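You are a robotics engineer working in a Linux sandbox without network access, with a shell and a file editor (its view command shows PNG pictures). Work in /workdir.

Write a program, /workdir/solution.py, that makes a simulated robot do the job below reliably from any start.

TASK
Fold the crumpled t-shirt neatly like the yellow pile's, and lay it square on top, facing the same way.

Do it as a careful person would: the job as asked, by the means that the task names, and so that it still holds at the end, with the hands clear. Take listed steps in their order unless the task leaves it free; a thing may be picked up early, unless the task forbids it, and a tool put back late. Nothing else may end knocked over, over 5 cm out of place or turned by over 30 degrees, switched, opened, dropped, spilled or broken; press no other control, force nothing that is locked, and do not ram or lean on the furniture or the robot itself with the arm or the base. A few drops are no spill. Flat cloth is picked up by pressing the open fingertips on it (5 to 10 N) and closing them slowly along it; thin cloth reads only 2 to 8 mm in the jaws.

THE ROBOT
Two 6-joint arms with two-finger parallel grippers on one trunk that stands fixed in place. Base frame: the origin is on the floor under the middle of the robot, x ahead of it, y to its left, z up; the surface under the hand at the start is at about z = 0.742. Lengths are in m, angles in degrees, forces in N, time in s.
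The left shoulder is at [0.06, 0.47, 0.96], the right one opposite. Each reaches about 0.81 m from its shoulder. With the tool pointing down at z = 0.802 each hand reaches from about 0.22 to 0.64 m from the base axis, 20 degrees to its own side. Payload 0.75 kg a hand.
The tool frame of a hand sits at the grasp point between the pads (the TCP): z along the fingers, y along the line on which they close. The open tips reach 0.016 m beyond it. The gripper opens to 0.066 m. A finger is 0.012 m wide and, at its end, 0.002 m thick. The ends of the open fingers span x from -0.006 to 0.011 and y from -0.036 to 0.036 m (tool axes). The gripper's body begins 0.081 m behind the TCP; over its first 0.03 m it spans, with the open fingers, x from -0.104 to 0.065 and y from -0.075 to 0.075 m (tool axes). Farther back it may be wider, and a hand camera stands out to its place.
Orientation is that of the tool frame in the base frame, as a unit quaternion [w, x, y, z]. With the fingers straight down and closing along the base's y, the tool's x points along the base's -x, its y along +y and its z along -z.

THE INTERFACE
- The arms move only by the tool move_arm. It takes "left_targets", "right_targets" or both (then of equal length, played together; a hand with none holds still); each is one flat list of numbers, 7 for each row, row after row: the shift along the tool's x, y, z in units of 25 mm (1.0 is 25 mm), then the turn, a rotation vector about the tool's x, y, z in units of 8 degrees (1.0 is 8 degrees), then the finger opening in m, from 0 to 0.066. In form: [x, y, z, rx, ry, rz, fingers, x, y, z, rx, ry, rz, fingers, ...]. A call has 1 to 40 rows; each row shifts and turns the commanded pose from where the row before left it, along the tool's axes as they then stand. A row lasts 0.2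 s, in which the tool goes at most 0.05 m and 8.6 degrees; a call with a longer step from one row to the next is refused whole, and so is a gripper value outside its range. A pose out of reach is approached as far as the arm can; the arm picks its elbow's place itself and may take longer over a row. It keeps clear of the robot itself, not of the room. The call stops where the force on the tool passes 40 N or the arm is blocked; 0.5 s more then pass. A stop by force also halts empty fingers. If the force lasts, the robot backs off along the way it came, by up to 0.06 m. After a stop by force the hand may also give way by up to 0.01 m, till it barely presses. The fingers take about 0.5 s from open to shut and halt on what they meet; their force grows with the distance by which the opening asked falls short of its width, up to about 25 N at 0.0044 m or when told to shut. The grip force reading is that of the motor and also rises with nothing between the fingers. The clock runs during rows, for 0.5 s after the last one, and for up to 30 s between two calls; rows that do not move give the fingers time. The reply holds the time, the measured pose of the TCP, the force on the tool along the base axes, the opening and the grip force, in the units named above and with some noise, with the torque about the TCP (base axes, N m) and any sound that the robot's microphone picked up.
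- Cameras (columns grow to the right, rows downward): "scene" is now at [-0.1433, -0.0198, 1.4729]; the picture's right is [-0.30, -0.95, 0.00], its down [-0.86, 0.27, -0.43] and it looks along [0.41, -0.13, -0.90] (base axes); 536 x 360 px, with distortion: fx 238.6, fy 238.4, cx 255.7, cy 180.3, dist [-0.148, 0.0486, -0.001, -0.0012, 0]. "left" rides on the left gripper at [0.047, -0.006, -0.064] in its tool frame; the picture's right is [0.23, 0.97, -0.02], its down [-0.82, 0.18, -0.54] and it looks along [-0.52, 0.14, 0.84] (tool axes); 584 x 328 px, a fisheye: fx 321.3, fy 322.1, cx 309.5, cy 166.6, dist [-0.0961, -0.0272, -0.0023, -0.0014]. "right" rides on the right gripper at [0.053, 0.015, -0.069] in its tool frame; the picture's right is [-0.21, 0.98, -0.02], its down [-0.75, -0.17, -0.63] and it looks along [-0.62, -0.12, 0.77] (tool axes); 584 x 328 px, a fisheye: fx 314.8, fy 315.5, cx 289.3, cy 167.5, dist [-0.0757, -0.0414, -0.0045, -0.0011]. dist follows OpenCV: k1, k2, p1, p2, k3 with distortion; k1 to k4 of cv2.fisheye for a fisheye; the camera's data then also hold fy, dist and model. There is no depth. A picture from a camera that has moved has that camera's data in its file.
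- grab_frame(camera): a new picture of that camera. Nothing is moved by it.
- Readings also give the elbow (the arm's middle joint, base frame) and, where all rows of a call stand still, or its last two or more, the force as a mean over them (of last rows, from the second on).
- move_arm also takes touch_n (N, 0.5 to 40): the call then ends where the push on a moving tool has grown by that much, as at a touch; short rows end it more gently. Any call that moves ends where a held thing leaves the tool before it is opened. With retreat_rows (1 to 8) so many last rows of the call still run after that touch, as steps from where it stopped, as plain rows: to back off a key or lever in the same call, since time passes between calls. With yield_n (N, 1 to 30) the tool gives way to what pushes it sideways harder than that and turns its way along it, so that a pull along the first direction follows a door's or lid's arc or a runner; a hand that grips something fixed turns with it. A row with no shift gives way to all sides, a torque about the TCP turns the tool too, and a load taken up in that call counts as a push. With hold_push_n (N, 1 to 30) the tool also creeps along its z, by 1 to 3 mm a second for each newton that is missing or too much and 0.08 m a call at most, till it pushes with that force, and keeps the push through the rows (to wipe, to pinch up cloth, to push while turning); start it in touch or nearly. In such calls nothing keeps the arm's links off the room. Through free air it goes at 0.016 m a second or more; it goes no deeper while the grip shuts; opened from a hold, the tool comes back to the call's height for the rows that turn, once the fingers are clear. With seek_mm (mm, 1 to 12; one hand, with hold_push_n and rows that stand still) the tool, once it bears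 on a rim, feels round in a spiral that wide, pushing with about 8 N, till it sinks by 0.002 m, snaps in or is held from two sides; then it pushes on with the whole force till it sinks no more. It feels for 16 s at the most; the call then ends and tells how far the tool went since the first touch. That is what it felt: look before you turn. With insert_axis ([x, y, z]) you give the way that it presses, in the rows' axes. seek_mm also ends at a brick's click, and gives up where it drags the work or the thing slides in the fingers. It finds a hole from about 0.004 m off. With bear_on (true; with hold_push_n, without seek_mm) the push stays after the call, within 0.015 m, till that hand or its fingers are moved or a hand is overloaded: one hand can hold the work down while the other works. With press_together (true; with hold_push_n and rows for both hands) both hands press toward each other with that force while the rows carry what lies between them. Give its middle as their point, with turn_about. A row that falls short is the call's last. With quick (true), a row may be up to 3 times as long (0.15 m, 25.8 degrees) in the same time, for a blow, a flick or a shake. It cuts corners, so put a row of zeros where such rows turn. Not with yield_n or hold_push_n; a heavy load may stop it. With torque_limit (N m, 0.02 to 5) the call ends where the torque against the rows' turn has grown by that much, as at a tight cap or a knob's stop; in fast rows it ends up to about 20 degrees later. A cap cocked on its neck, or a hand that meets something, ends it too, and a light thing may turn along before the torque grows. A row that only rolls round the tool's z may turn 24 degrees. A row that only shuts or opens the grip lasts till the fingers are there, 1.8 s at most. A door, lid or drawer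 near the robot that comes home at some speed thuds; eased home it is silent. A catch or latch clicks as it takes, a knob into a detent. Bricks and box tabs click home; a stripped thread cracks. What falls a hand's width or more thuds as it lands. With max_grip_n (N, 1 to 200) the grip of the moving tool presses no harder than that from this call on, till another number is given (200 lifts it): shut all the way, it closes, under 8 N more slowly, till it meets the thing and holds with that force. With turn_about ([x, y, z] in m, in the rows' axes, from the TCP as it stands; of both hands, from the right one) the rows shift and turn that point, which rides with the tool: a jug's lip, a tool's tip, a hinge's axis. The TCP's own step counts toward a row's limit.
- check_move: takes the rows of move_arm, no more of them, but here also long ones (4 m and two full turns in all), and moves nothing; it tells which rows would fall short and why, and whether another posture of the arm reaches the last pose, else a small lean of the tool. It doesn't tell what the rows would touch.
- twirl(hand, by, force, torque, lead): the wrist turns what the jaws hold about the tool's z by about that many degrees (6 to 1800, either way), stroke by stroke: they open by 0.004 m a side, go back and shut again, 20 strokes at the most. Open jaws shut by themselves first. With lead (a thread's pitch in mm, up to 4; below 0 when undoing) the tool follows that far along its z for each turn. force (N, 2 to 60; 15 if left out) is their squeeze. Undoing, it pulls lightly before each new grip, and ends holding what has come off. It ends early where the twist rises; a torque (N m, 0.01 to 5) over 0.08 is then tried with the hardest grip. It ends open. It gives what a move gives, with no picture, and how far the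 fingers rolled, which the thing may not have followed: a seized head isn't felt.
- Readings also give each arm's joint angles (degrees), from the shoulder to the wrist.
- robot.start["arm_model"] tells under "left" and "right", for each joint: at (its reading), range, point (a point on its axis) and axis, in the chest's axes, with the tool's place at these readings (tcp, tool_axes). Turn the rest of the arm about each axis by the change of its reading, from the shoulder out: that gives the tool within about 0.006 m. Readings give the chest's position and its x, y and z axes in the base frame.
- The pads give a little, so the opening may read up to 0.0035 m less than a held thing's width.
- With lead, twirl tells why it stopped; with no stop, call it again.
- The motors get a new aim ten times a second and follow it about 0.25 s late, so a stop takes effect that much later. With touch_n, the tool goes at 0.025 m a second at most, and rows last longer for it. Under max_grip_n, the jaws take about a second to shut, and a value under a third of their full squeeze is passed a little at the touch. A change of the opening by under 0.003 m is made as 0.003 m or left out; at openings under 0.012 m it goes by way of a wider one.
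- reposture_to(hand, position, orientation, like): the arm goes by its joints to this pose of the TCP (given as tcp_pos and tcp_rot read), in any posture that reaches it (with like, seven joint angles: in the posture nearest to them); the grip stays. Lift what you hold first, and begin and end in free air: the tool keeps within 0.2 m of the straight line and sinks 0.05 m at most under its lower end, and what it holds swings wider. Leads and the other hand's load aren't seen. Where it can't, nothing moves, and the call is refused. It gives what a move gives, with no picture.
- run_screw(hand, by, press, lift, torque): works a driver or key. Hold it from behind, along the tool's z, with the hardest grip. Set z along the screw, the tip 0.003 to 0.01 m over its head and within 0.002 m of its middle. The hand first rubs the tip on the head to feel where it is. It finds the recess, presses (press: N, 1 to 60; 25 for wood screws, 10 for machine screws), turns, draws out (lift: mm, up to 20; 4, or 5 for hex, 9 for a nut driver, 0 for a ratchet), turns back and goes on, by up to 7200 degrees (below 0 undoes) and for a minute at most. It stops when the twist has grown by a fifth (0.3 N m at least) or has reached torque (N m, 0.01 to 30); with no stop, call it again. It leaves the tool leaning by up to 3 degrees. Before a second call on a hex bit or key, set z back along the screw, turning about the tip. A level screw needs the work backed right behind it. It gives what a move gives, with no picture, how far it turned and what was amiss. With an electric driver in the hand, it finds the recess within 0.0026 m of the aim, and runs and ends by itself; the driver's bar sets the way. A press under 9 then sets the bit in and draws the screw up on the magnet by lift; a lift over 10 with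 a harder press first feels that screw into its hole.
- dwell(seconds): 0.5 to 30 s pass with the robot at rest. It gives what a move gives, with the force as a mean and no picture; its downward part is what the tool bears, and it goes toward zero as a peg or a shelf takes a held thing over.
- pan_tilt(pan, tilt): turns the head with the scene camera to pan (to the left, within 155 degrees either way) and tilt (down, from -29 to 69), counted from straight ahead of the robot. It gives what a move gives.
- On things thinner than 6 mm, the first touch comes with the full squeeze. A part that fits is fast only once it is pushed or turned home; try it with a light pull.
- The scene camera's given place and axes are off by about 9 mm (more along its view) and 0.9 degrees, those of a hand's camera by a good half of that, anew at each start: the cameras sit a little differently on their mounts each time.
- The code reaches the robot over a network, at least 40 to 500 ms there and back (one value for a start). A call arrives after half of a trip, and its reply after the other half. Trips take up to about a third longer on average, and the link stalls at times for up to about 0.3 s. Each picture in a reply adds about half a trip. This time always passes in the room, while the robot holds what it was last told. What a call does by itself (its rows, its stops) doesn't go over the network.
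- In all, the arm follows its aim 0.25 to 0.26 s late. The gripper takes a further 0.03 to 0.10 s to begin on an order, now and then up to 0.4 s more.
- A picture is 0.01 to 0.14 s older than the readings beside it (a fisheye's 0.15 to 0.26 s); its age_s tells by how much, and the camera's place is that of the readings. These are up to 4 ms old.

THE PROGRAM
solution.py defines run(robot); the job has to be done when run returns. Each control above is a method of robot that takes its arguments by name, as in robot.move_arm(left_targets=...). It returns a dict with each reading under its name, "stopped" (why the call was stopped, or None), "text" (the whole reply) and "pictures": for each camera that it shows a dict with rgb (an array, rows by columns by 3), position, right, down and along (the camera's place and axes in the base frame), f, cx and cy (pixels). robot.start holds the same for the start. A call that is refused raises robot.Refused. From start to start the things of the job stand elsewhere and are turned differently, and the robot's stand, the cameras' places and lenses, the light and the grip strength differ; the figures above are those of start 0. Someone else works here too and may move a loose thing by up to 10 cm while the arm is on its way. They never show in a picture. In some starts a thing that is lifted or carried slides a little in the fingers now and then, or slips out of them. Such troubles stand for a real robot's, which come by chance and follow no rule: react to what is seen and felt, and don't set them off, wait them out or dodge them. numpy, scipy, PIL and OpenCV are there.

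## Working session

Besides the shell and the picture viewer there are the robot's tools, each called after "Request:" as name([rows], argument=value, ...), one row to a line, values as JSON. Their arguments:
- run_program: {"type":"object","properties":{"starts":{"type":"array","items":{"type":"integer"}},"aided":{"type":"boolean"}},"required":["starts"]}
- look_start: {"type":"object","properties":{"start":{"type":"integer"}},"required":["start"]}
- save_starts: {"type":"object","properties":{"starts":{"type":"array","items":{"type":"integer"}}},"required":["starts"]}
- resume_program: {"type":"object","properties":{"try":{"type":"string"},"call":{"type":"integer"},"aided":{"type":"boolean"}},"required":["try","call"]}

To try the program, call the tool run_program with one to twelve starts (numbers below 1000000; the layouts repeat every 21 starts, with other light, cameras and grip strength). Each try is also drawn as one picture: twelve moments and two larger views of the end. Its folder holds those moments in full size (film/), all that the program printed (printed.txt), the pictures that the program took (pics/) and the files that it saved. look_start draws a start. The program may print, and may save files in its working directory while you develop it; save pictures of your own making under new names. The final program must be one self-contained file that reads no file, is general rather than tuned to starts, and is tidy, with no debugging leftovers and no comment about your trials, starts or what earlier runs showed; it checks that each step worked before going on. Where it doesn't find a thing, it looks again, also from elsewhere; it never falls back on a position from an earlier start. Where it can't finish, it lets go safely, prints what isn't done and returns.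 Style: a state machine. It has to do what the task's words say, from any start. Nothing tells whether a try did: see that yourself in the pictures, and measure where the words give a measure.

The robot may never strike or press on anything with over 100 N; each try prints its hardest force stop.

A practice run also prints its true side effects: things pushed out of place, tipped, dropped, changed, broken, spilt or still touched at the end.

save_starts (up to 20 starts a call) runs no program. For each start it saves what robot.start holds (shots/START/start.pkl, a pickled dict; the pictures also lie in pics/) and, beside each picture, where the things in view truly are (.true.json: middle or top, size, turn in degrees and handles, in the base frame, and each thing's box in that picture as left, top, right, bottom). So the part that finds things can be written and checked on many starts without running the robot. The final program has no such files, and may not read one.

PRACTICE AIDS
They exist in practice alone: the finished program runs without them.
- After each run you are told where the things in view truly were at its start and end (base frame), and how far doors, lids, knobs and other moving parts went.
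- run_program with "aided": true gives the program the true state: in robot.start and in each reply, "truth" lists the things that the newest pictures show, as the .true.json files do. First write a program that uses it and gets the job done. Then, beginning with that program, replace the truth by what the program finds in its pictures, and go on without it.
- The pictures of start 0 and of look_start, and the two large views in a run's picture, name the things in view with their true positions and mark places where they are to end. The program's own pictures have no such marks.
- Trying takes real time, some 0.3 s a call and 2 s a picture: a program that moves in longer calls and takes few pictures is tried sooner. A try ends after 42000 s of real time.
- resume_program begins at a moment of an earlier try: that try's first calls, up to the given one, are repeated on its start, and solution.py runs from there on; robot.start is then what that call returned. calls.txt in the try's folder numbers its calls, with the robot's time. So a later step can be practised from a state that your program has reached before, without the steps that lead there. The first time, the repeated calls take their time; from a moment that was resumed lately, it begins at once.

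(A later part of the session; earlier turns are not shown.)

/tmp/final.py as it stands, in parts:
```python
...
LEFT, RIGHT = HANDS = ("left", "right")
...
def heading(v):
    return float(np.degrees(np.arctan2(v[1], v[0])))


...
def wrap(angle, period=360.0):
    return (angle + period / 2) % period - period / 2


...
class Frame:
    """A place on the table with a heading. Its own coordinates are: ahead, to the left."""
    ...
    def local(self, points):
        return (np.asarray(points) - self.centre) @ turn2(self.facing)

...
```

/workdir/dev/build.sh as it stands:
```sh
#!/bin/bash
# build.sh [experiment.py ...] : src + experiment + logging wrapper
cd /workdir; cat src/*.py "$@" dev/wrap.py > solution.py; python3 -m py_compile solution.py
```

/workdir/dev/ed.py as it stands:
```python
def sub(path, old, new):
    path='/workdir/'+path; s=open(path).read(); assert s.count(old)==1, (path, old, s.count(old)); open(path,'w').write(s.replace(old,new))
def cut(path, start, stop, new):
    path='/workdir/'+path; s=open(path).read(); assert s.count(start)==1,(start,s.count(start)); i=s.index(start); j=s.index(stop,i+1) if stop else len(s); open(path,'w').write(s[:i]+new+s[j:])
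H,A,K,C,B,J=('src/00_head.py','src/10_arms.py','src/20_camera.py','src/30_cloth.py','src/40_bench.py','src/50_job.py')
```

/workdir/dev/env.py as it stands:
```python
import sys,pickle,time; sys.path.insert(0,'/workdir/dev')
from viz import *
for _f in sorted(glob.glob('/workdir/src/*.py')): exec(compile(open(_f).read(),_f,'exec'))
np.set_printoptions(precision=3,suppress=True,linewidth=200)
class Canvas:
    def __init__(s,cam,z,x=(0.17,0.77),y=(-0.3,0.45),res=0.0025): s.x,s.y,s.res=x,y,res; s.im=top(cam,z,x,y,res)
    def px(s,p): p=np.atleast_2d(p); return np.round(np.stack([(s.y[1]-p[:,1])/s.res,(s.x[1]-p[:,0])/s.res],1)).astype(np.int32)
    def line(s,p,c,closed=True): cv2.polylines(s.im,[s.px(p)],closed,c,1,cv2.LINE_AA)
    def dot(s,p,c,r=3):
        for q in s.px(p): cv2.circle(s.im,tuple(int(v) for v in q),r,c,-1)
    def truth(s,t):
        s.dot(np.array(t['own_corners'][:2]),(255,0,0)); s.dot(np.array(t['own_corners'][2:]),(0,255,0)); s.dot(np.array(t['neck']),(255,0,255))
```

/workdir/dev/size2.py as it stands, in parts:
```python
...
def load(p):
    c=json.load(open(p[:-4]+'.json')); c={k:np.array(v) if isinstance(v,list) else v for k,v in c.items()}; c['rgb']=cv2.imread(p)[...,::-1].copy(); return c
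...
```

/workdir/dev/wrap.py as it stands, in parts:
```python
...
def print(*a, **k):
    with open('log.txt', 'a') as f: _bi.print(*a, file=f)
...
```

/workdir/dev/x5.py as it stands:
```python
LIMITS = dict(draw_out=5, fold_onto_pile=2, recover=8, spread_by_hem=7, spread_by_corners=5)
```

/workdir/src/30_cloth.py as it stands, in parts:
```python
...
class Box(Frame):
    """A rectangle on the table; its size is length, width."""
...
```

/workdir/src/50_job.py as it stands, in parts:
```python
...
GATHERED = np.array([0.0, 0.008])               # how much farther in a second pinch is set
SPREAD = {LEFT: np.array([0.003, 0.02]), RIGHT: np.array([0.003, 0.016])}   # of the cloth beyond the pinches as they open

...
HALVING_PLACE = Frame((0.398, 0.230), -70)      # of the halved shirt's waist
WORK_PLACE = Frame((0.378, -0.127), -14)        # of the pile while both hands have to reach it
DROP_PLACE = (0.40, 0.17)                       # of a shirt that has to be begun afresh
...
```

Request:
run_program(starts=[630,631,632,633,634,635,636,637,638,639,640,641])

```text
start 630: the program ran to its end; ended at 177 s after 95 calls; force stops 0; side effects: none; picture: runs/071_start630/film.png
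truly, at the start (base frame, m): yellow souvenir t-shirt middle [0.412, 0.068, 0.77], its own corners (two of the hem, then the upper outer ends) [[0.347, 0.073, 0.744], [0.392, -0.007, 0.744], [0.427, -0.027, 0.743], [0.352, 0.14, 0.743]], the middle of its top edge [0.514, 0.068, 0.744], 20% lying open; folded yellow t-shirt middle [0.323, -0.268, 0.773], turned -83.0 degrees; folded yellow t-shirt middle [0.335, -0.26, 0.752], turned -86.0 degrees
truly, at the end (base frame, m): yellow souvenir t-shirt middle [0.316, -0.268, 0.796], its own corners (two of the hem, then the upper outer ends) [[0.395, -0.267, 0.785], [0.397, -0.282, 0.786], [0.329, -0.22, 0.801], [0.35, -0.315, 0.785]], the middle of its top edge [0.437, -0.262, 0.785], 28% lying open; folded yellow t-shirt middle [0.338, -0.27, 0.773], turned -90.0 degrees
The shirt lies folded on the pile.

start 631: the program ran to its end; ended at 222 s after 101 calls; force stops 0; side effects: none; picture: runs/071_start631/film.png
truly, at the start (base frame, m): yellow souvenir t-shirt middle [0.494, 0.022, 0.767], its own corners (two of the hem, then the upper outer ends) [[0.432, 0.045, 0.741], [0.454, -0.044, 0.741], [0.482, -0.074, 0.74], [0.456, 0.108, 0.74]], the middle of its top edge [0.592, -0.006, 0.741], 20% lying open; folded yellow t-shirt middle [0.505, -0.301, 0.77], turned -95.0 degrees
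truly, at the end (base frame, m): yellow souvenir t-shirt middle [0.492, -0.292, 0.793], its own corners (two of the hem, then the upper outer ends) [[0.581, -0.278, 0.782], [0.537, -0.345, 0.795], [0.504, -0.263, 0.793], [0.538, -0.319, 0.782]], the middle of its top edge [0.603, -0.304, 0.783], 28% lying open
The shirt lies folded on the pile.

start 632: the program ran to its end; ended at 225 s after 127 calls; force stops 0; side effects: none; picture: runs/071_start632/film.png
truly, at the start (base frame, m): yellow souvenir t-shirt middle [0.459, -0.115, 0.768], its own corners (two of the hem, then the upper outer ends) [[0.394, -0.113, 0.741], [0.443, -0.19, 0.741], [0.479, -0.209, 0.741], [0.396, -0.046, 0.741]], the middle of its top edge [0.561, -0.11, 0.741], 20% lying open; folded yellow t-shirt middle [0.445, -0.505, 0.771], turned -88.0 degrees; folded yellow t-shirt middle [0.457, -0.497, 0.75], turned -90.0 degrees
truly, at the end (base frame, m): yellow souvenir t-shirt middle [0.428, -0.514, 0.792], its own corners (two of the hem, then the upper outer ends) [[0.509, -0.448, 0.783], [0.508, -0.502, 0.787], [0.434, -0.49, 0.792], [0.449, -0.529, 0.782]], the middle of its top edge [0.538, -0.492, 0.787], 30% lying open; folded yellow t-shirt middle [0.448, -0.513, 0.771], turned -80.0 degrees; folded yellow t-shirt middle [0.454, -0.502, 0.75], turned -80.0 degrees
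take_crease: a pinch took the upper half only
The shirt lies folded on the pile.

start 633: the program ran to its end; ended at 232 s after 113 calls; force stops 0; side effects: none; picture: runs/071_start633/film.png
truly, at the start (base frame, m): yellow souvenir t-shirt middle [0.492, -0.047, 0.765], its own corners (two of the hem, then the upper outer ends) [[0.428, -0.035, 0.739], [0.464, -0.119, 0.739], [0.496, -0.144, 0.738], [0.441, 0.031, 0.738]], the middle of its top edge [0.593, -0.059, 0.739], 21% lying open; folded yellow t-shirt middle [0.543, -0.426, 0.768], turned -88.0 degrees; folded yellow t-shirt middle [0.555, -0.42, 0.747], turned -90.0 degrees
truly, at the end (base frame, m): yellow souvenir t-shirt middle [0.523, -0.428, 0.789], its own corners (two of the hem, then the upper outer ends) [[0.601, -0.395, 0.78], [0.601, -0.456, 0.782], [0.55, -0.388, 0.787], [0.558, -0.462, 0.78]], the middle of its top edge [0.637, -0.43, 0.781], 28% lying open; folded yellow t-shirt middle [0.534, -0.431, 0.768], turned -89.0 degrees
The shirt lies folded on the pile.

start 634: the program ran to its end; ended at 179 s after 95 calls; force stops 0; side effects: none; picture: runs/071_start634/film.png
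truly, at the start (base frame, m): yellow souvenir t-shirt middle [0.408, -0.011, 0.765], its own corners (two of the hem, then the upper outer ends) [[0.357, 0.03, 0.739], [0.35, -0.061, 0.739], [0.367, -0.098, 0.738], [0.4, 0.082, 0.738]], the middle of its top edge [0.493, -0.068, 0.739], 20% lying open; folded yellow t-shirt middle [0.351, -0.306, 0.768], turned -118.0 degrees; folded yellow t-shirt middle [0.359, -0.303, 0.747], turned -121.0 degrees
truly, at the end (base frame, m): yellow souvenir t-shirt middle [0.335, -0.296, 0.791], its own corners (two of the hem, then the upper outer ends) [[0.416, -0.31, 0.782], [0.4, -0.335, 0.787], [0.358, -0.258, 0.789], [0.369, -0.337, 0.779]], the middle of its top edge [0.434, -0.362, 0.78], 29% lying open; folded yellow t-shirt middle [0.343, -0.305, 0.768], turned -115.0 degrees; folded yellow t-shirt middle [0.349, -0.305, 0.747], turned -115.0 degrees
The shirt lies folded on the pile.

start 635: the program ran to its end; ended at 229 s after 118 calls; force stops 0; side effects: none; picture: runs/071_start635/film.png
truly, at the start (base frame, m): yellow souvenir t-shirt middle [0.392, -0.124, 0.76], its own corners (two of the hem, then the upper outer ends) [[0.342, -0.082, 0.734], [0.333, -0.174, 0.734], [0.35, -0.211, 0.733], [0.385, -0.031, 0.733]], the middle of its top edge [0.476, -0.182, 0.734], 21% lying open; folded yellow t-shirt middle [0.386, -0.427, 0.763], turned -93.0 degrees; folded yellow t-shirt middle [0.396, -0.427, 0.742], turned -96.0 degrees
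truly, at the end (base frame, m): yellow souvenir t-shirt middle [0.371, -0.421, 0.785], its own corners (two of the hem, then the upper outer ends) [[0.457, -0.408, 0.776], [0.446, -0.438, 0.776], [0.404, -0.386, 0.789], [0.391, -0.454, 0.775]], the middle of its top edge [0.487, -0.434, 0.775], 28% lying open; folded yellow t-shirt middle [0.388, -0.425, 0.763], turned -95.0 degrees; folded yellow t-shirt middle [0.4, -0.43, 0.742], turned -95.0 degrees
The shirt lies folded on the pile.

start 636: the program ran to its end; ended at 255 s after 131 calls; force stops 0; side effects: none; picture: runs/071_start636/film.png
truly, at the start (base frame, m): yellow souvenir t-shirt middle [0.434, -0.015, 0.775], its own corners (two of the hem, then the upper outer ends) [[0.369, -0.023, 0.749], [0.429, -0.092, 0.749], [0.468, -0.106, 0.748], [0.362, 0.044, 0.748]], the middle of its top edge [0.534, 0.004, 0.749], 21% lying open; folded yellow t-shirt middle [0.321, -0.427, 0.778], turned -109.0 degrees; folded yellow t-shirt middle [0.33, -0.426, 0.757], turned -111.0 degrees
truly, at the end (base frame, m): yellow souvenir t-shirt middle [0.32, -0.419, 0.801], its own corners (two of the hem, then the upper outer ends) [[0.396, -0.439, 0.79], [0.395, -0.458, 0.79], [0.358, -0.382, 0.803], [0.327, -0.46, 0.789]], the middle of its top edge [0.436, -0.441, 0.791], 29% lying open; folded yellow t-shirt middle [0.336, -0.427, 0.778], turned -106.0 degrees; folded yellow t-shirt middle [0.344, -0.435, 0.757], turned -106.0 degrees
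The shirt lies folded on the pile.

start 637: the program ran to its end; ended at 242 s after 113 calls; force stops 0; side effects: none; picture: runs/071_start637/film.png
truly, at the start (base frame, m): yellow souvenir t-shirt middle [0.469, 0.123, 0.776], its own corners (two of the hem, then the upper outer ends) [[0.408, 0.146, 0.749], [0.429, 0.057, 0.749], [0.457, 0.028, 0.749], [0.432, 0.209, 0.749]], the middle of its top edge [0.567, 0.095, 0.749], 20% lying open; folded yellow t-shirt middle [0.538, -0.312, 0.779], turned -76.0 degrees; folded yellow t-shirt middle [0.548, -0.3, 0.758], turned -78.0 degrees
truly, at the end (base frame, m): yellow souvenir t-shirt middle [0.518, -0.306, 0.801], its own corners (two of the hem, then the upper outer ends) [[0.58, -0.311, 0.797], [0.619, -0.341, 0.794], [0.516, -0.281, 0.805], [0.569, -0.321, 0.79]], the middle of its top edge [0.632, -0.283, 0.791], 29% lying open
The shirt lies folded on the pile.

start 638: the program ran to its end; ended at 192 s after 101 calls; force stops 0; side effects: none; picture: runs/071_start638/film.png
truly, at the start (base frame, m): yellow souvenir t-shirt middle [0.403, 0.071, 0.76], its own corners (two of the hem, then the upper outer ends) [[0.339, 0.062, 0.734], [0.4, -0.006, 0.734], [0.439, -0.019, 0.733], [0.33, 0.129, 0.733]], the middle of its top edge [0.503, 0.092, 0.734], 20% lying open; folded yellow t-shirt middle [0.424, -0.266, 0.763], turned -56.0 degrees; folded yellow t-shirt middle [0.429, -0.261, 0.742], turned -59.0 degrees
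truly, at the end (base frame, m): yellow souvenir t-shirt middle [0.406, -0.272, 0.785], its own corners (two of the hem, then the upper outer ends) [[0.47, -0.217, 0.775], [0.492, -0.243, 0.775], [0.388, -0.237, 0.782], [0.452, -0.283, 0.775]], the middle of its top edge [0.499, -0.206, 0.779], 28% lying open
The shirt lies folded on the pile.

start 639: the program ran to its end; ended at 165 s after 95 calls; force stops 0; side effects: none; picture: runs/071_start639/film.png
truly, at the start (base frame, m): yellow souvenir t-shirt middle [0.448, -0.033, 0.768], its own corners (two of the hem, then the upper outer ends) [[0.389, -0.004, 0.742], [0.402, -0.095, 0.742], [0.427, -0.127, 0.741], [0.419, 0.056, 0.741]], the middle of its top edge [0.543, -0.071, 0.742], 20% lying open; folded yellow t-shirt middle [0.392, -0.302, 0.771], turned -80.0 degrees; folded yellow t-shirt middle [0.403, -0.293, 0.75], turned -83.0 degrees
truly, at the end (base frame, m): yellow souvenir t-shirt middle [0.37, -0.293, 0.793], its own corners (two of the hem, then the upper outer ends) [[0.453, -0.231, 0.785], [0.456, -0.298, 0.783], [0.365, -0.248, 0.796], [0.428, -0.288, 0.783]], the middle of its top edge [0.482, -0.286, 0.784], 29% lying open; folded yellow t-shirt middle [0.381, -0.295, 0.771], turned -78.0 degrees; folded yellow t-shirt middle [0.388, -0.288, 0.75], turned -78.0 degrees
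The shirt lies folded on the pile.

start 640: the program ran to its end; ended at 208 s after 107 calls; force stops 0; side effects: none; picture: runs/071_start640/film.png
truly, at the start (base frame, m): yellow souvenir t-shirt middle [0.372, -0.171, 0.768], its own corners (two of the hem, then the upper outer ends) [[0.306, -0.172, 0.742], [0.359, -0.247, 0.742], [0.396, -0.264, 0.741], [0.306, -0.105, 0.741]], the middle of its top edge [0.473, -0.162, 0.742], 20% lying open; folded yellow t-shirt middle [0.323, -0.483, 0.771], turned -114.0 degrees; folded yellow t-shirt middle [0.333, -0.481, 0.75], turned -117.0 degrees
truly, at the end (base frame, m): yellow souvenir t-shirt middle [0.334, -0.477, 0.792], its own corners (two of the hem, then the upper outer ends) [[0.412, -0.497, 0.783], [0.361, -0.553, 0.792], [0.372, -0.453, 0.794], [0.346, -0.521, 0.783]], the middle of its top edge [0.441, -0.521, 0.784], 29% lying open; folded yellow t-shirt middle [0.348, -0.484, 0.771], turned -113.0 degrees; folded yellow t-shirt middle [0.359, -0.49, 0.75], turned -114.0 degrees
The shirt lies folded on the pile.

start 641: the program ran to its end; ended at 208 s after 106 calls; force stops 0; side effects: none; picture: runs/071_start641/film.png
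truly, at the start (base frame, m): yellow souvenir t-shirt middle [0.437, -0.104, 0.776], its own corners (two of the hem, then the upper outer ends) [[0.372, -0.097, 0.75], [0.414, -0.178, 0.75], [0.449, -0.2, 0.749], [0.38, -0.03, 0.749]], the middle of its top edge [0.538, -0.108, 0.75], 21% lying open; folded yellow t-shirt middle [0.47, -0.344, 0.779], turned -95.0 degrees; folded yellow t-shirt middle [0.48, -0.346, 0.758], turned -98.0 degrees
truly, at the end (base frame, m): yellow souvenir t-shirt middle [0.445, -0.323, 0.802], its own corners (two of the hem, then the upper outer ends) [[0.552, -0.252, 0.791], [0.498, -0.315, 0.8], [0.467, -0.285, 0.8], [0.467, -0.343, 0.791]], the middle of its top edge [0.557, -0.329, 0.794], 28% lying open; folded yellow t-shirt middle [0.463, -0.331, 0.779], turned -90.0 degrees
The shirt lies folded on the pile.
```

```bash
cd /workdir && python3 dev/size2.py 071; cat src/*.py | cmp - solution.py && echo same
```

```text
071_start630   | L   86 R  -92 W  178 far  104 near -117 | L   95 R  -93 W  188 far  101 near -129 | L   94 R  -96 W  190 far  102 near -129 | sun [2. 1.] turn 2
071_start631   | L   87 R  -89 W  176 far  104 near -120 | L  106 R  -89 W  195 far  120 near -132 | L  106 R  -95 W  201 far  114 near -132 | sun [6. 5.] turn 1
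071_start632   | L   90 R  -92 W  182 far  109 near -123 | L  110 R -100 W  210 far  112 near -135 | L  108 R -116 W  224 far  107 near -135 | sun [-10.  -4.] turn 5
071_start633   | L   91 R  -94 W  185 far  111 near -125 | L  102 R -100 W  202 far  111 near -138 | L  102 R -103 W  205 far  111 near -137 | sun [0. 1.] turn -1
071_start634   | L   91 R  -93 W  184 far  107 near -121 | L  103 R  -94 W  197 far  114 near -133 | L  103 R -101 W  204 far  113 near -133 | sun [10. -3.] turn 2
071_start635   | L   88 R  -92 W  180 far  106 near -117 | L   96 R  -92 W  188 far  105 near -129 | L   96 R  -95 W  191 far  104 near -129 | sun [-3. -3.] turn -0
071_start636   | L   91 R  -94 W  185 far  108 near -119 | L   99 R  -96 W  195 far  119 near -131 | L  100 R  -97 W  197 far  120 near -131 | sun [-2.  3.] turn -0
071_start637   | L   90 R  -93 W  183 far  106 near -119 | L  101 R  -96 W  197 far  114 near -130 | L   99 R -104 W  203 far  111 near -130 | sun [ 5. -6.] turn -1
071_start638   | L   88 R  -91 W  179 far  107 near -120 | L  100 R  -92 W  192 far   98 near -134 | L  100 R  -95 W  195 far   98 near -134 | sun [-10.   1.] turn 1
071_start639   | L   93 R  -94 W  187 far  113 near -128 | L  117 R  -98 W  215 far  115 near -140 | L  115 R -106 W  221 far  114 near -140 | sun [-3. -7.] turn 3
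071_start640   | L   93 R  -93 W  186 far  111 near -119 | L  103 R  -98 W  201 far  112 near -132 | L  103 R -102 W  205 far  111 near -132 | sun [-2. -2.] turn 2
071_start641   | L   89 R  -92 W  181 far  108 near -122 | L  108 R  -92 W  200 far  102 near -135 | L  109 R  -97 W  206 far  103 near -135 | sun [-8.  0.] turn -1
same
```

View /workdir/m1.png

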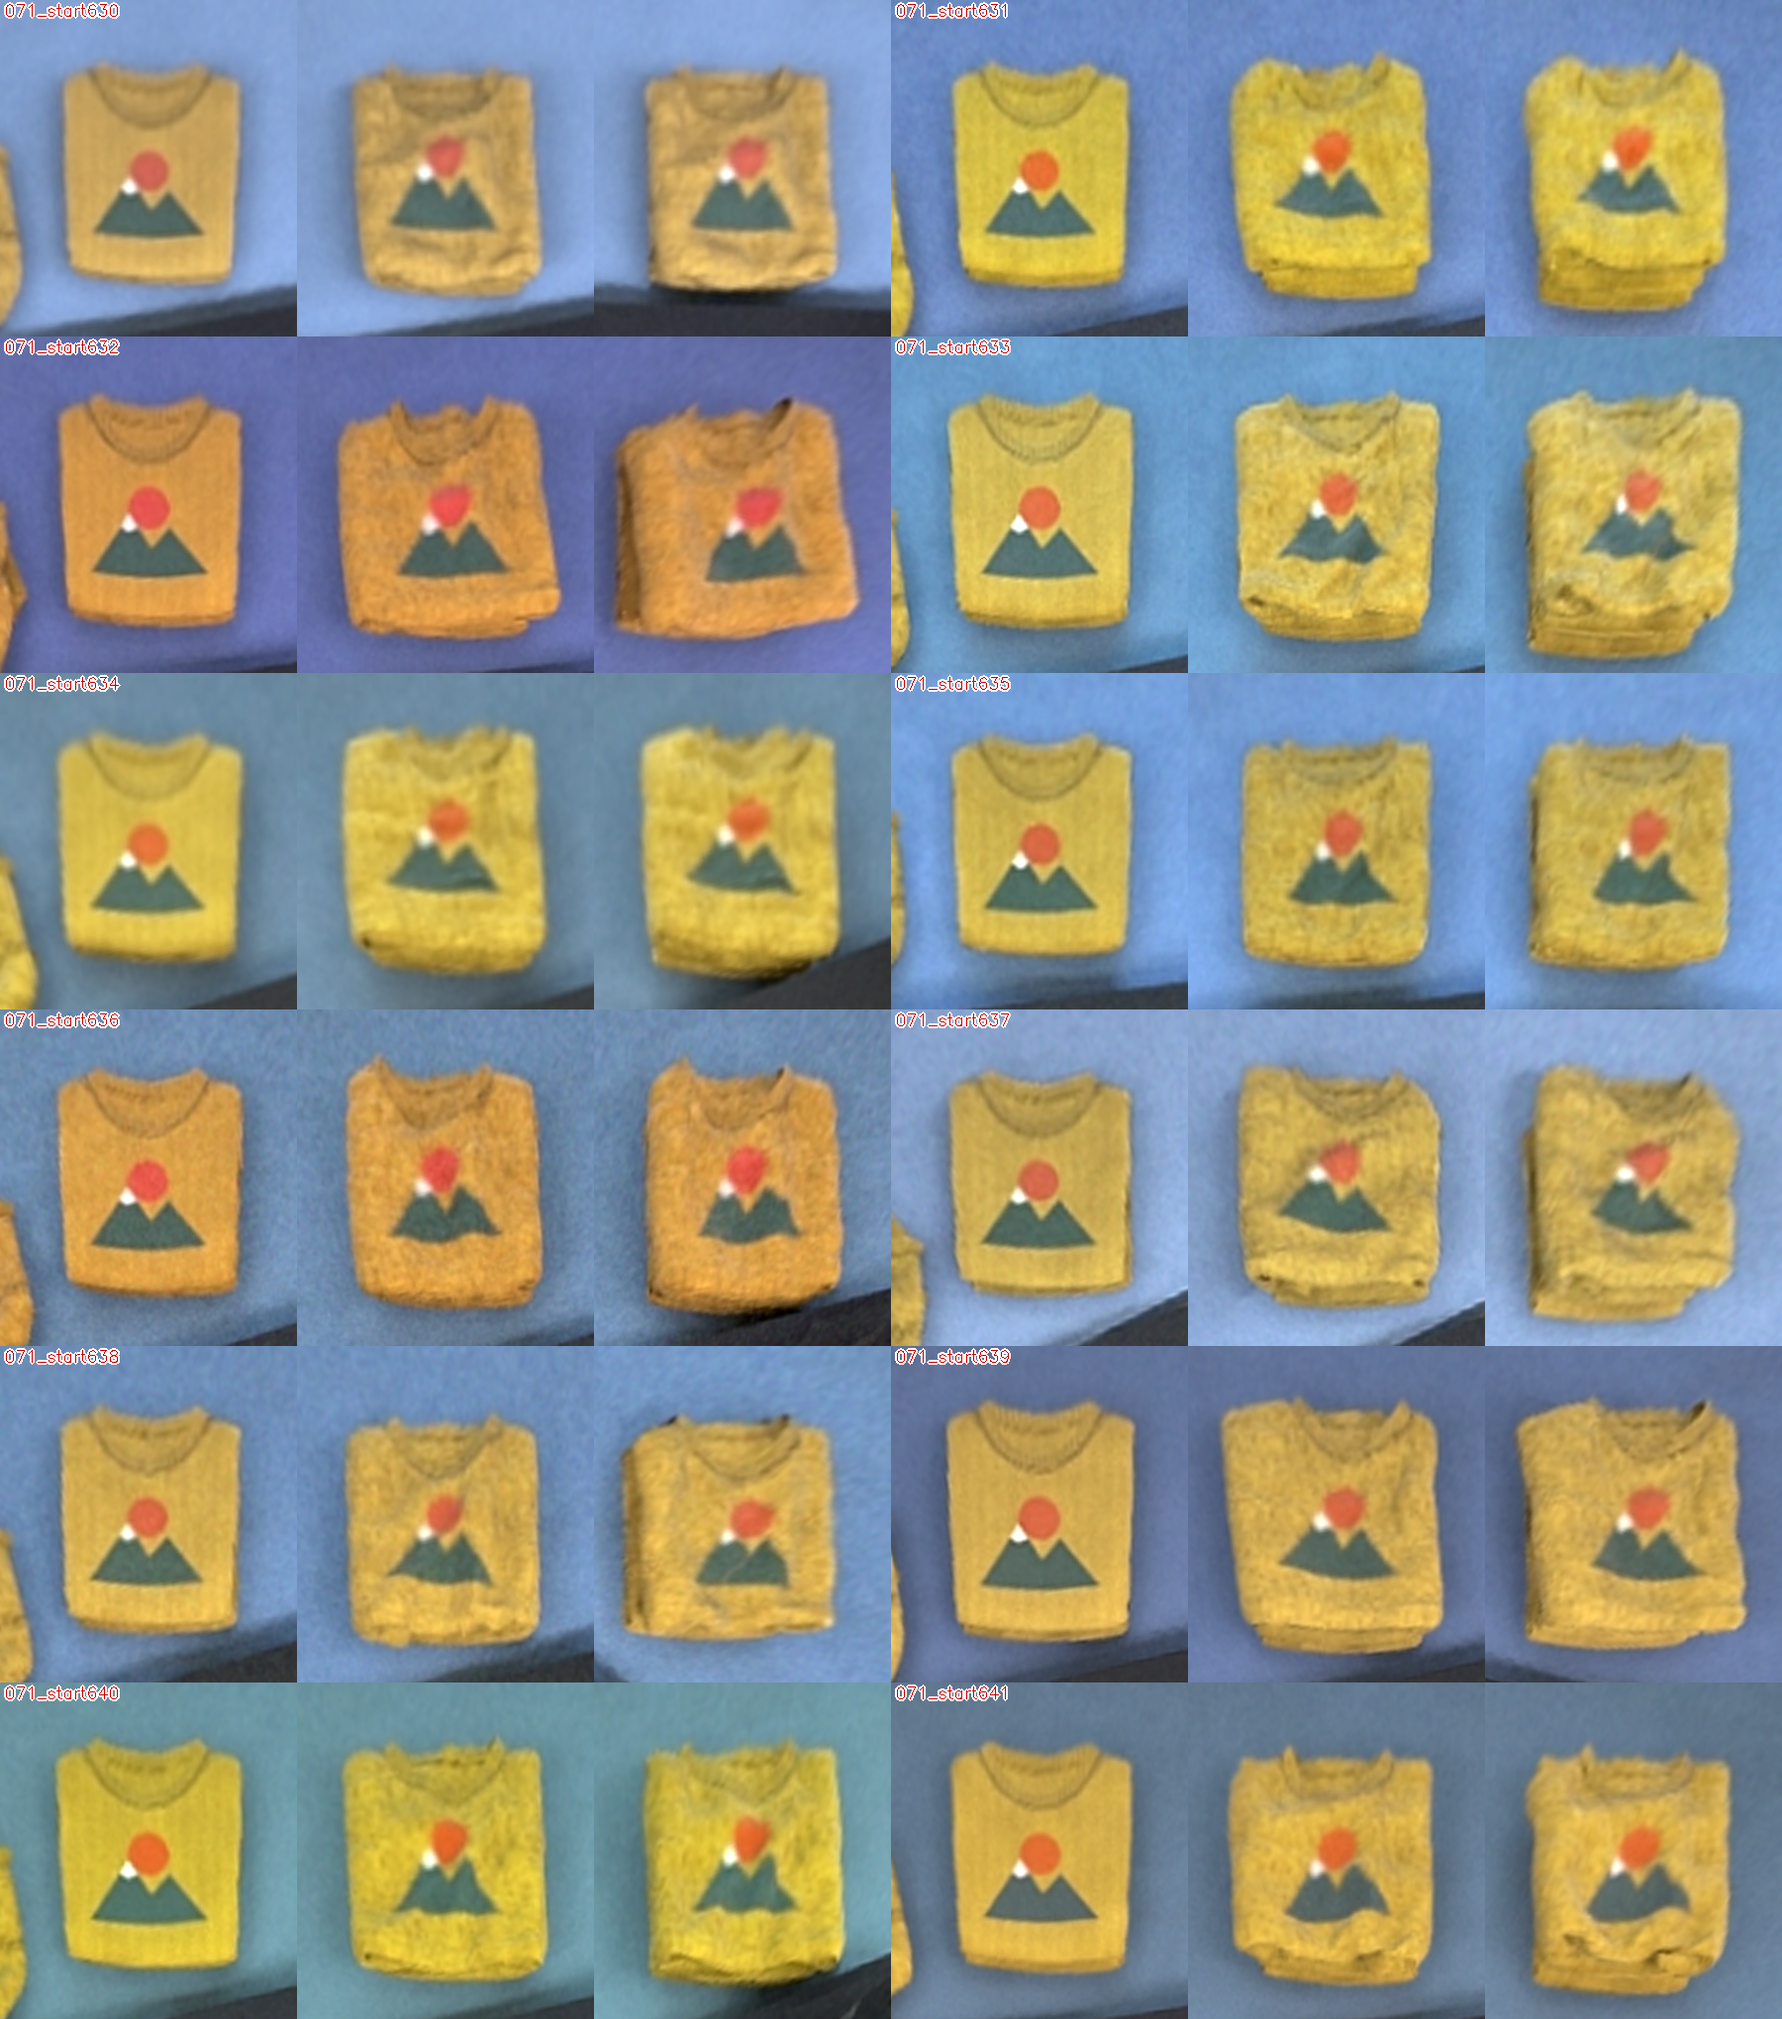

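```bash
cd /workdir && cat > dev/bias.py <<'EOF'
import sys; sys.path.insert(0,'/workdir/dev')
from env import *
rows=[]; pf=[]
for run in sys.argv[1:]:
  for d in sorted(glob.glob(f'runs/{run}_start*'),key=lambda d:int(d.split('start')[1])):
    if not glob.glob(d+'/ev.pkl'): continue
    ev=pickle.load(open(d+'/ev.pkl','rb')); I=[i for i,e in enumerate(ev) if e['kind']=='pic' and 'inspect' in e['who'] and e['memo']['pile_away']]
    if not I: continue
    P=Box(*ev[I[0]]['pile']); j=max(i for i in range(I[0]) if ev[i]['kind']=='pic')
    tp=sorted([t for t in ev[j]['truth'] or [] if t['name'].startswith('folded yellow')],key=lambda t:-t['centre'][2])
    e=ev[I[-1]]; t=[t for t in e['truth'] or [] if t['name'].startswith('yellow souv')]
    if not tp or not t: continue
    t2=[x for x in e['truth'] if x['name'].startswith('folded yellow') and abs(x['centre'][2]-tp[0]['centre'][2])<0.005]
    q=(t2 or tp)[0]; T=Frame(q['centre'][:2],q['yaw']+90)
    pf.append([*P.local(T.centre)*1e3,wrap(T.facing-P.facing)])
    c=T.local(np.array(t[0]['corners'])[:,:2])*1e3; c=np.array([c[(c@s).argmax()] for s in ((-1,-1),(1,-1),(1,1),(-1,1))])
    ang=[heading(c[1]-c[0]),heading(c[2]-c[3]),heading(c[3]-c[0])-90,heading(c[2]-c[1])-90]
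    n=T.local(t[0]['neck'][:2])*1e3; m=T.local(t[0]['centre'][:2])*1e3
    rows.append([*c.ravel(),*ang,*n,*m,(t[0]['top_z']-e['zt']-0.042)*1e3])
    print(d[5:].ljust(14),e['memo'].get('takes'),' '.join(f'{x:5.0f}' for x in rows[-1]))
print(' '*17+'  near-right  far-right    far-left   near-left  aR    aL   aWaist aCol   neck       middle   top')
print('mean'.ljust(16),' '.join(f'{x:5.0f}' for x in np.mean(rows,0))); print('sd'.ljust(16),' '.join(f'{x:5.1f}' for x in np.std(rows,0)))
print('angles',np.mean(rows,0)[8:12].round(1),'true pile in fitted frame',np.mean(pf,0).round(1),np.std(pf,0).round(1)); print(q)
EOF
python3 dev/bias.py 055 056 057 070
```

```text
                   near-right  far-right    far-left   near-left  aR    aL   aWaist aCol   neck       middle   top
numpy/_core/fromnumeric.py:3860: RuntimeWarning: Mean of empty slice.
  return _methods._mean(a, axis=axis, dtype=dtype,
numpy/_core/_methods.py:144: RuntimeWarning: invalid value encountered in scalar divide
  ret = ret.dtype.type(ret / rcount)
Traceback (most recent call last):
  File "/workdir/dev/bias.py", line 22, in <module>
    print('mean'.ljust(16),' '.join(f'{x:5.0f}' for x in np.mean(rows,0))); print('sd'.ljust(16),' '.join(f'{x:5.1f}' for x in np.std(rows,0)))
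                                                         ~~~~~~~^^^^^^^^
TypeError: 'numpy.float64' object is not iterable
```

```bash
cd /workdir && python3 - <<'EOF'
import sys; sys.path.insert(0,'/workdir/dev')
from env import *
ev=pickle.load(open('runs/070_start5081/ev.pkl','rb'))
for i,e in enumerate(ev):
    if e['kind']=='pic': print(i,e['who'],[t['name'][:14] for t in e['truth'] or []])
print([t for t in ev[-1]['truth'] if 'yellow' in t['name']])
EOF
grep -h PUSH runs/070_start*/log.txt | head -40
```

```text
0 survey/look ['yellow souveni', 'folded yellow ', 'folded yellow ']
1 assess/look ['yellow souveni', 'folded yellow ', 'folded yellow ']
3 assess/look ['yellow souveni', 'folded yellow ', 'folded yellow ']
5 assess/look ['yellow souveni', 'folded yellow ', 'folded yellow ']
7 assess/look ['yellow souveni', 'folded yellow ', 'folded yellow ']
8 push_pile/look ['yellow souveni', 'folded yellow ', 'folded yellow ']
9 push_pile/look ['yellow souveni']
10 assess/look ['yellow souveni']
12 inspect/look ['yellow souveni']
13 inspect/look ['yellow souveni']
14 push_pile/look ['yellow souveni', 'folded yellow ', 'folded yellow ']
15 push_pile/look ['yellow souveni', 'folded yellow ', 'folded yellow ']
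16 inspect/look ['yellow souveni', 'folded yellow ', 'folded yellow ']
[{'name': 'yellow souvenir t-shirt', 'centre': [0.419, -0.51, 0.791], 'corners': [[0.29, -0.487, 0.8], [0.381, -0.643, 0.798], [0.556, -0.53, 0.788], [0.451, -0.373, 0.784]], 'top_z': 0.817, 'own_corners': [[0.489, -0.451, 0.782], [0.518, -0.502, 0.79], [0.411, -0.472, 0.789], [0.467, -0.518, 0.78]], 'lies_open': 0.29, 'neck': [0.518, -0.458, 0.785]}, {'name': 'folded yellow t-shirt', 'centre': [0.428, -0.509, 0.769], 'size': [0.189, 0.229, 0.021], 'yaw': -60.0, 'tilt': 0, 'foot_top_z': [0.759, 0.78]}, {'name': 'folded yellow t-shirt', 'centre': [0.434, -0.504, 0.748], 'size': [0.189, 0.229, 0.021], 'yaw': -60.0, 'tilt': 0, 'foot_top_z': [0.736, 0.76]}]
PUSH 90 0.25 len 0.2 aim [ 0.411 -0.308] 24 miss [ 0.017 -0.   ] -5.4 skew -3.8 [(array([-0.005, -0.003]), 0)]
PUSH 90 0.68 len 0.18 aim [ 0.386 -0.127] -7 miss [ 0.009 -0.007] -2.3 skew -5.4 []
PUSH 180 0.21 len 0.01 aim [ 0.384 -0.133] -9 miss [-0.003 -0.001] 0.1 skew -5.3 []
PUSH -90 0.36 len 0.22 aim [ 0.401 -0.348] 25 miss [-0.009 -0.018] 0.9 skew -4.7 [(array([-0.006, -0.002]), -3), (array([0.003, 0.007]), -5)]
PUSH -90 0.55 len 0.15 aim [ 0.453 -0.508] 3 miss [-0.002 -0.019] -0.1 skew -4.8 [(array([-0.008,  0.   ]), -3), (array([0.006, 0.019]), -4)]
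PUSH 90 0.59 len 0.02 aim [ 0.453 -0.508] 3 miss [-0.001 -0.004] -0.0 skew -4.8 [(array([-0.006,  0.002]), -3), (array([0.006, 0.009]), -4)]
PUSH 180 0.34 len 0.11 aim [ 0.387 -0.299] 13 miss [-0.009 -0.005] 4.5 skew 3.2 [(array([ 0.001, -0.003]), 0)]
PUSH 90 0.63 len 0.18 aim [ 0.378 -0.127] -11 miss [ 0.006 -0.005] -0.8 skew 2.6 []
PUSH -90 0.79 len 0.19 aim [ 0.416 -0.319] 19 miss [-0.002  0.004] 0.4 skew 2.9 [(array([ 0.003, -0.001]), -2)]
PUSH 0 0.4 len 0.1 aim [ 0.508 -0.293] -1 miss [-0.006 -0.008] 0.5 skew 3.2 []
PUSH 90 0.25 len 0.2 aim [ 0.411 -0.305] 24 miss [0.003 0.003] -5.4 skew -3.8 [(array([-0.005, -0.004]), 0)]
PUSH 90 0.68 len 0.18 aim [ 0.378 -0.127] -11 miss [ 0.01  -0.006] -2.5 skew -5.5 []
PUSH -90 0.35 len 0.11 aim [ 0.373 -0.247] 6 miss [ 0.002 -0.002] -2.0 skew -6.9 []
PUSH -90 0.91 len 0.12 aim [ 0.405 -0.365] 5 miss [-0.003 -0.003] -1.6 skew -8.1 [(array([-0.005, -0.002]), 0), (array([0.005, 0.004]), 0)]
PUSH -90 0.49 len 0.14 aim [ 0.423 -0.506] 3 miss [ 0.001 -0.009] -1.1 skew -8.8 [(array([-0.009,  0.005]), 1), (array([0.002, 0.01 ]), 1)]
PUSH 0 0.08 len 0.03 aim [ 0.453 -0.514] 3 miss [0.014 0.002] -0.8 skew -9.0 [(array([-0.008,  0.005]), 1), (array([-0.017,  0.008]), 2)]
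PUSH 90 0.47 len 0.17 aim [ 0.368 -0.346] 11 miss [-0.002  0.003] 1.4 skew 1.0 [(array([-0.002, -0.004]), 0), (array([ 0.008, -0.003]), 0)]
PUSH 90 0.56 len 0.22 aim [ 0.378 -0.127] -11 miss [-0.003 -0.006] 0.6 skew 1.4 []
PUSH -90 0.22 len 0.17 aim [ 0.363 -0.305] 7 miss [ 0.005 -0.004] -0.1 skew 1.3 [(array([-0.002,  0.   ]), 0)]
PUSH -90 0.34 len 0.21 aim [ 0.42  -0.513] 29 miss [ 0.008 -0.003] 0.5 skew 1.6 [(array([-0.   ,  0.001]), 0), (array([0.005, 0.   ]), 0)]
PUSH -90 0.42 len 0.06 aim [ 0.349 -0.347] 11 miss [-0.001  0.   ] 2.7 skew 1.9 [(array([ 0.001, -0.002]), -1), (array([0.014, 0.006]), -3)]
PUSH 90 0.66 len 0.1 aim [ 0.344 -0.248] 1 miss [0.001 0.001] 0.3 skew 2.2 []
PUSH 90 0.64 len 0.12 aim [ 0.37  -0.127] -11 miss [-0.002 -0.004] -0.8 skew 1.6 []
PUSH -90 0.63 len 0.16 aim [ 0.352 -0.287] 14 miss [ 0.003 -0.   ] 0.4 skew 1.9 [(array([0.002, 0.002]), -1)]
PUSH -90 0.56 len 0.06 aim [ 0.334 -0.326] -2 miss [-0.002 -0.007] -0.1 skew -0.1 [(array([-0.002, -0.001]), 0), (array([ 0.008, -0.002]), -3)]
PUSH 90 0.57 len 0.21 aim [ 0.378 -0.127] -11 miss [-0.007 -0.006] -1.1 skew -0.8 []
PUSH -90 0.77 len 0.14 aim [ 0.34  -0.266] 3 miss [ 0.    -0.016] 2.5 skew 0.9 [(array([-0.001, -0.001]), -3)]
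PUSH 90 0.19 len 0.02 aim [ 0.34  -0.266] 5 miss [-0.002  0.007] 0.2 skew 1.0 [(array([-0.001, -0.002]), -2)]
PUSH 90 0.25 len 0.2 aim [ 0.411 -0.301] 24 miss [0.018 0.005] -6.3 skew -4.4 [(array([-0.005, -0.007]), 0)]
PUSH 90 0.79 len 0.17 aim [ 0.386 -0.127] -7 miss [ 0.006 -0.003] -3.0 skew -6.5 []
PUSH -90 0.88 len 0.17 aim [ 0.402 -0.299] -3 miss [-0.009 -0.005] -1.8 skew -7.8 [(array([-0.003, -0.002]), 0), (array([ 0.006, -0.003]), 0)]
PUSH -90 0.74 len 0.12 aim [ 0.413 -0.421] 34 miss [-0.001 -0.013] -2.3 skew -9.0 [(array([0.001, 0.01 ]), 1), (array([0.006, 0.006]), 1)]
PUSH -90 0.8 len 0.08 aim [ 0.451 -0.501] 2 miss [ 0.005 -0.013] 1.5 skew -8.0 [(array([-0.008,  0.008]), -1), (array([0.005, 0.016]), 0)]
PUSH 90 0.78 len 0.16 aim [ 0.36  -0.323] -19 miss [0.013 0.002] 1.9 skew 1.3 [(array([ 0.002, -0.001]), -1), (array([ 0.014, -0.011]), -1)]
PUSH 90 0.02 len 0.19 aim [ 0.43  -0.145] -17 miss [ 0.008 -0.004] 0.0 skew 1.3 []
PUSH 180 0.54 len 0.06 aim [ 0.378 -0.127] -17 miss [-0.    -0.006] -1.9 skew -0.0 []
PUSH -90 0.35 len 0.21 aim [ 0.352 -0.341] 6 miss [0.012 0.   ] 1.9 skew 1.3 [(array([0.001, 0.002]), 1), (array([0.015, 0.005]), -1)]
PUSH -90 0.71 len 0.14 aim [ 0.343 -0.481] -24 miss [0.003 0.005] 2.4 skew 2.9 [(array([ 0.001, -0.001]), 0), (array([ 0.011, -0.002]), -2)]
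PUSH -90 0.42 len 0.06 aim [ 0.349 -0.348] 11 miss [-0.003  0.002] 3.3 skew 2.3 [(array([ 0.001, -0.001]), 0), (array([0.014, 0.006]), -3)]
PUSH 90 0.71 len 0.1 aim [ 0.343 -0.247] 1 miss [-0.003  0.006] -0.5 skew 2.0 []
```

```bash
cd /workdir && cat > dev/bias.py <<'EOF'
# bias.py RUN.. : true corners of the packet in the true frame of the pile's top shirt, at the end
import sys; sys.path.insert(0,'/workdir/dev')
from env import *
rows=[]
for run in sys.argv[1:]:
  for d in sorted(glob.glob(f'runs/{run}_start*'),key=lambda d:int(d.split('start')[1])):
    if not glob.glob(d+'/ev.pkl'): continue
    ev=pickle.load(open(d+'/ev.pkl','rb')); I=[i for i,e in enumerate(ev) if e['kind']=='pic' and 'inspect' in e['who'] and e['memo']['pile_away']]
    if not I: continue
    found=None
    for e in ev[I[-1]:]:
        if e['kind']!='pic': continue
        tp=[t for t in e['truth'] or [] if t['name'].startswith('folded yellow') and t['centre'][2]>e['zt']+0.02]; t=[t for t in e['truth'] or [] if t['name'].startswith('yellow souv')]
        if tp and t: found=Frame(tp[0]['centre'][:2],tp[0]['yaw']+90),t[0],'T'
    if not found: found=Box(*ev[I[0]]['pile']),[t for t in ev[I[-1]]['truth'] if t['name'].startswith('yellow souv')][0],'f'
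    T,t,k=found
    c=T.local(np.array(t['corners'])[:,:2])*1e3; c=np.array([c[(c@s).argmax()] for s in ((-1,-1),(1,-1),(1,1),(-1,1))])
    ang=[heading(c[1]-c[0]),heading(c[2]-c[3]),heading(c[3]-c[0])-90,heading(c[2]-c[1])-90]
    n=T.local(t['neck'][:2])*1e3; m=T.local(t['centre'][:2])*1e3
    rows.append([*c.ravel(),*ang,*n,*m,(t['top_z']-e['zt']-0.042)*1e3,*np.ptp(c,axis=0)])
    print(d[5:].ljust(13)+k,ev[I[-1]]['memo'].get('takes'),' '.join(f'{x:5.0f}' for x in rows[-1]))
print(' '*17+'  near-right  far-right    far-left   near-left  aR    aL   aWaist aCol   neck       middle    top   len   wid')
print('mean'.ljust(16),' '.join(f'{x:5.0f}' for x in np.mean(rows,0))); print('sd'.ljust(16),' '.join(f'{x:5.1f}' for x in np.std(rows,0)))
print('angles',np.mean(rows,0)[8:12].round(1))
EOF
python3 dev/bias.py 055 056 057 070
```

```text
055_start0   T 1  -107   -90   101   -94    98    90  -122    76    -1     4     5     1   108    16   -15     0    40   223   184
055_start2   T 2  -120  -105    93   -88    82   103  -128    85     4     5     3     3   100     9   -25    -0    32   221   208
055_start6   T 1  -105   -80   102   -83    89   103  -111    89    -1     4     2     4   105    18   -11     5    37   213   186
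055_start7   T 1  -115   -84    99   -89    95   103  -119    81    -1     6     1     1   108     2   -11     5    40   217   192
055_start9   T 1  -119   -75    94   -87    75   105  -117    97    -3     2    -1     5    95    -1   -19     6    30   213   192
055_start12  T 1  -112   -91   100   -83    86   109  -111    94     2     4    -0     4   103    -7   -13     7    32   212   200
055_start13  f 1  -107   -85    89   -76    93    92  -114    89     3     1     2    -2    95    11   -15     7    37   207   177
055_start15  T 1   -98   -91    82   -81   104    95  -107    70     3     7     3    -7   103    11    -7    -0    33   211   186
055_start20  T 1  -109   -83    91   -88   109    89  -100    82    -2     2    -3    -6   108    -3    -4     5    37   218   178
055_start21  T 1  -117   -91    99   -81    76   104  -126    82     3     6     3     7   101     9   -23     1    36   225   195
055_start23  T 1  -129   -99   109   -47    72    97  -150    71    12     7     7    15    93     5   -41    -0    36   259   196
057_start0   T 1  -105  -104    85   -89    88    94  -113    81     5     4     2    -1   101    20   -15     0    33   201   198
057_start1   T 1   -98   -87    88   -85   100   104  -115    79     1     7     6    -4   105    -3    -9     7    40   215   191
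057_start2   T 1   -97  -101    82   -85    95    90  -121    69     5     6     8    -4   100    11   -13    -5    36   215   191
057_start6   T 1  -117   -78    93   -91    94   105  -114    83    -3     6    -1    -0   107    12   -12     4    36   211   196
057_start9   T 1  -121   -88    96   -83    88    87  -122    67     1     5     0     3   103     5   -13     1    34   218   174
057_start11  T 1  -111   -79    92   -86    79   100  -121    98    -2     1     3     4    95     2   -21     6    29   213   187
057_start15  T 1  -112   -92   105   -64    92   105  -115    86     7     5     1     4   101   -13   -19     7    36   219   197
057_start16  T 1  -114   -98   100   -82    74   102  -134    81     4     6     6     8    95    10   -22     3    34   233   200
057_start19  T 1  -112   -81    96   -87    86   105  -115    89    -2     5     1     3   102    -1   -14     4    35   211   192
057_start23  T 1  -118   -97    93   -97    81    97  -126    78    -0     5     3     3   101     0   -19    -3    32   219   195
057_start44  T 1  -123   -95    98   -88    88    92  -126    79     2     4     1     3   102    -3   -22    -4    34   224   187
057_start65  T 1  -114   -81    87   -86    95    96  -116    88    -1     2     1    -2   101     7   -21     5    40   211   182
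070_start421 T 1   -95   -95   104   -79    89   111  -109    83     5     8     4     5   107    -2    -4     7    37   212   206
070_start422 T 1  -124  -109    98   -75    84    95  -137    76     9     5     4     5   103    11   -27    -5    28   235   203
070_start440 T 1  -103   -81   109   -67    98    96  -115    81     4     4     4     4    99     6   -10     6    36   224   177
070_start1262T 2  -109   -89    94   -72    72   118  -126   110     5     2     5     7    96    25   -23    15    34   220   207
070_start5034T 1  -106   -86    96   -84    95   101  -106    82     1     5     0     0   105     1   -10     5    34   202   187
070_start5040T 2  -112   -89    94   -78    81   110  -126   111     3    -0     4     4    96    15   -20    15    26   220   200
070_start5042T 1  -113   -96    82   -90    71    90  -127    71     2     6     5     4    91    -2   -28    -4    43   210   187
070_start5050T 1  -116  -107    94   -93    82    96  -116    89     4     2    -0     3    95   -23   -20    -4    34   210   203
070_start5055T 1   -99  -109   102   -79    86   104  -117    76     9     8     6     5   102    -2   -12    -2    30   219   214
070_start5068T 1  -106   -85    99   -90   110    88  -115    69    -2     5     3    -4   114     2    -3    -3    34   225   178
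070_start5081T 1  -108   -93   100   -82    88   106  -109    88     3     5     0     4   103    -1    -8     4    37   209   199
                   near-right  far-right    far-left   near-left  aR    aL   aWaist aCol   neck       middle    top   len   wid
mean              -111   -91    95   -83    88    99  -119    83     2     4     3     2   101     4   -16     3    35   218   192
sd                 8.0   9.1   6.9   9.4  10.1   7.4   9.6  10.2   3.6   2.0   2.5   4.3   5.0   9.4   7.8   5.0   3.6  10.4   9.8
angles [2.2 4.5 2.6 2.3]
```

```bash
cd /workdir && cat > /tmp/e.py <<'EOF'
import sys; sys.path.insert(0,'/workdir/dev')
from ed import *
sub(J,"SPREAD = {LEFT: np.array([0.003, 0.02]), RIGHT: np.array([0.003, 0.016])} ","SPREAD = {LEFT: np.array([0.003, 0.023]), RIGHT: np.array([0.003, 0.013])}")
sub(J,"Frame((0.378, -0.127), -14)","Frame((0.376, -0.127), -11)")
EOF
python3 /tmp/e.py && dev/build.sh dev/x5.py && r=036_1 && python3 dev/mock.py $r:0 $r:1 $r:3 $r:5 $r:7 $r:8 $r:9 $r:10 $r:10 $r:10 $r:12 $r:12 $r:13 $r:14 $r:14 | tail -3; grep -n "SPREAD =\|WORK_PLACE =" src/50_job.py
```

```text
DISORDER 0.18 (array([-0.009,  0.002]), 0) []
The shirt lies folded on the pile.

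16:SPREAD = {LEFT: np.array([0.003, 0.023]), RIGHT: np.array([0.003, 0.013])}  # of the cloth beyond the pinches as they open
20:WORK_PLACE = Frame((0.376, -0.127), -11)        # of the pile while both hands have to reach it
```

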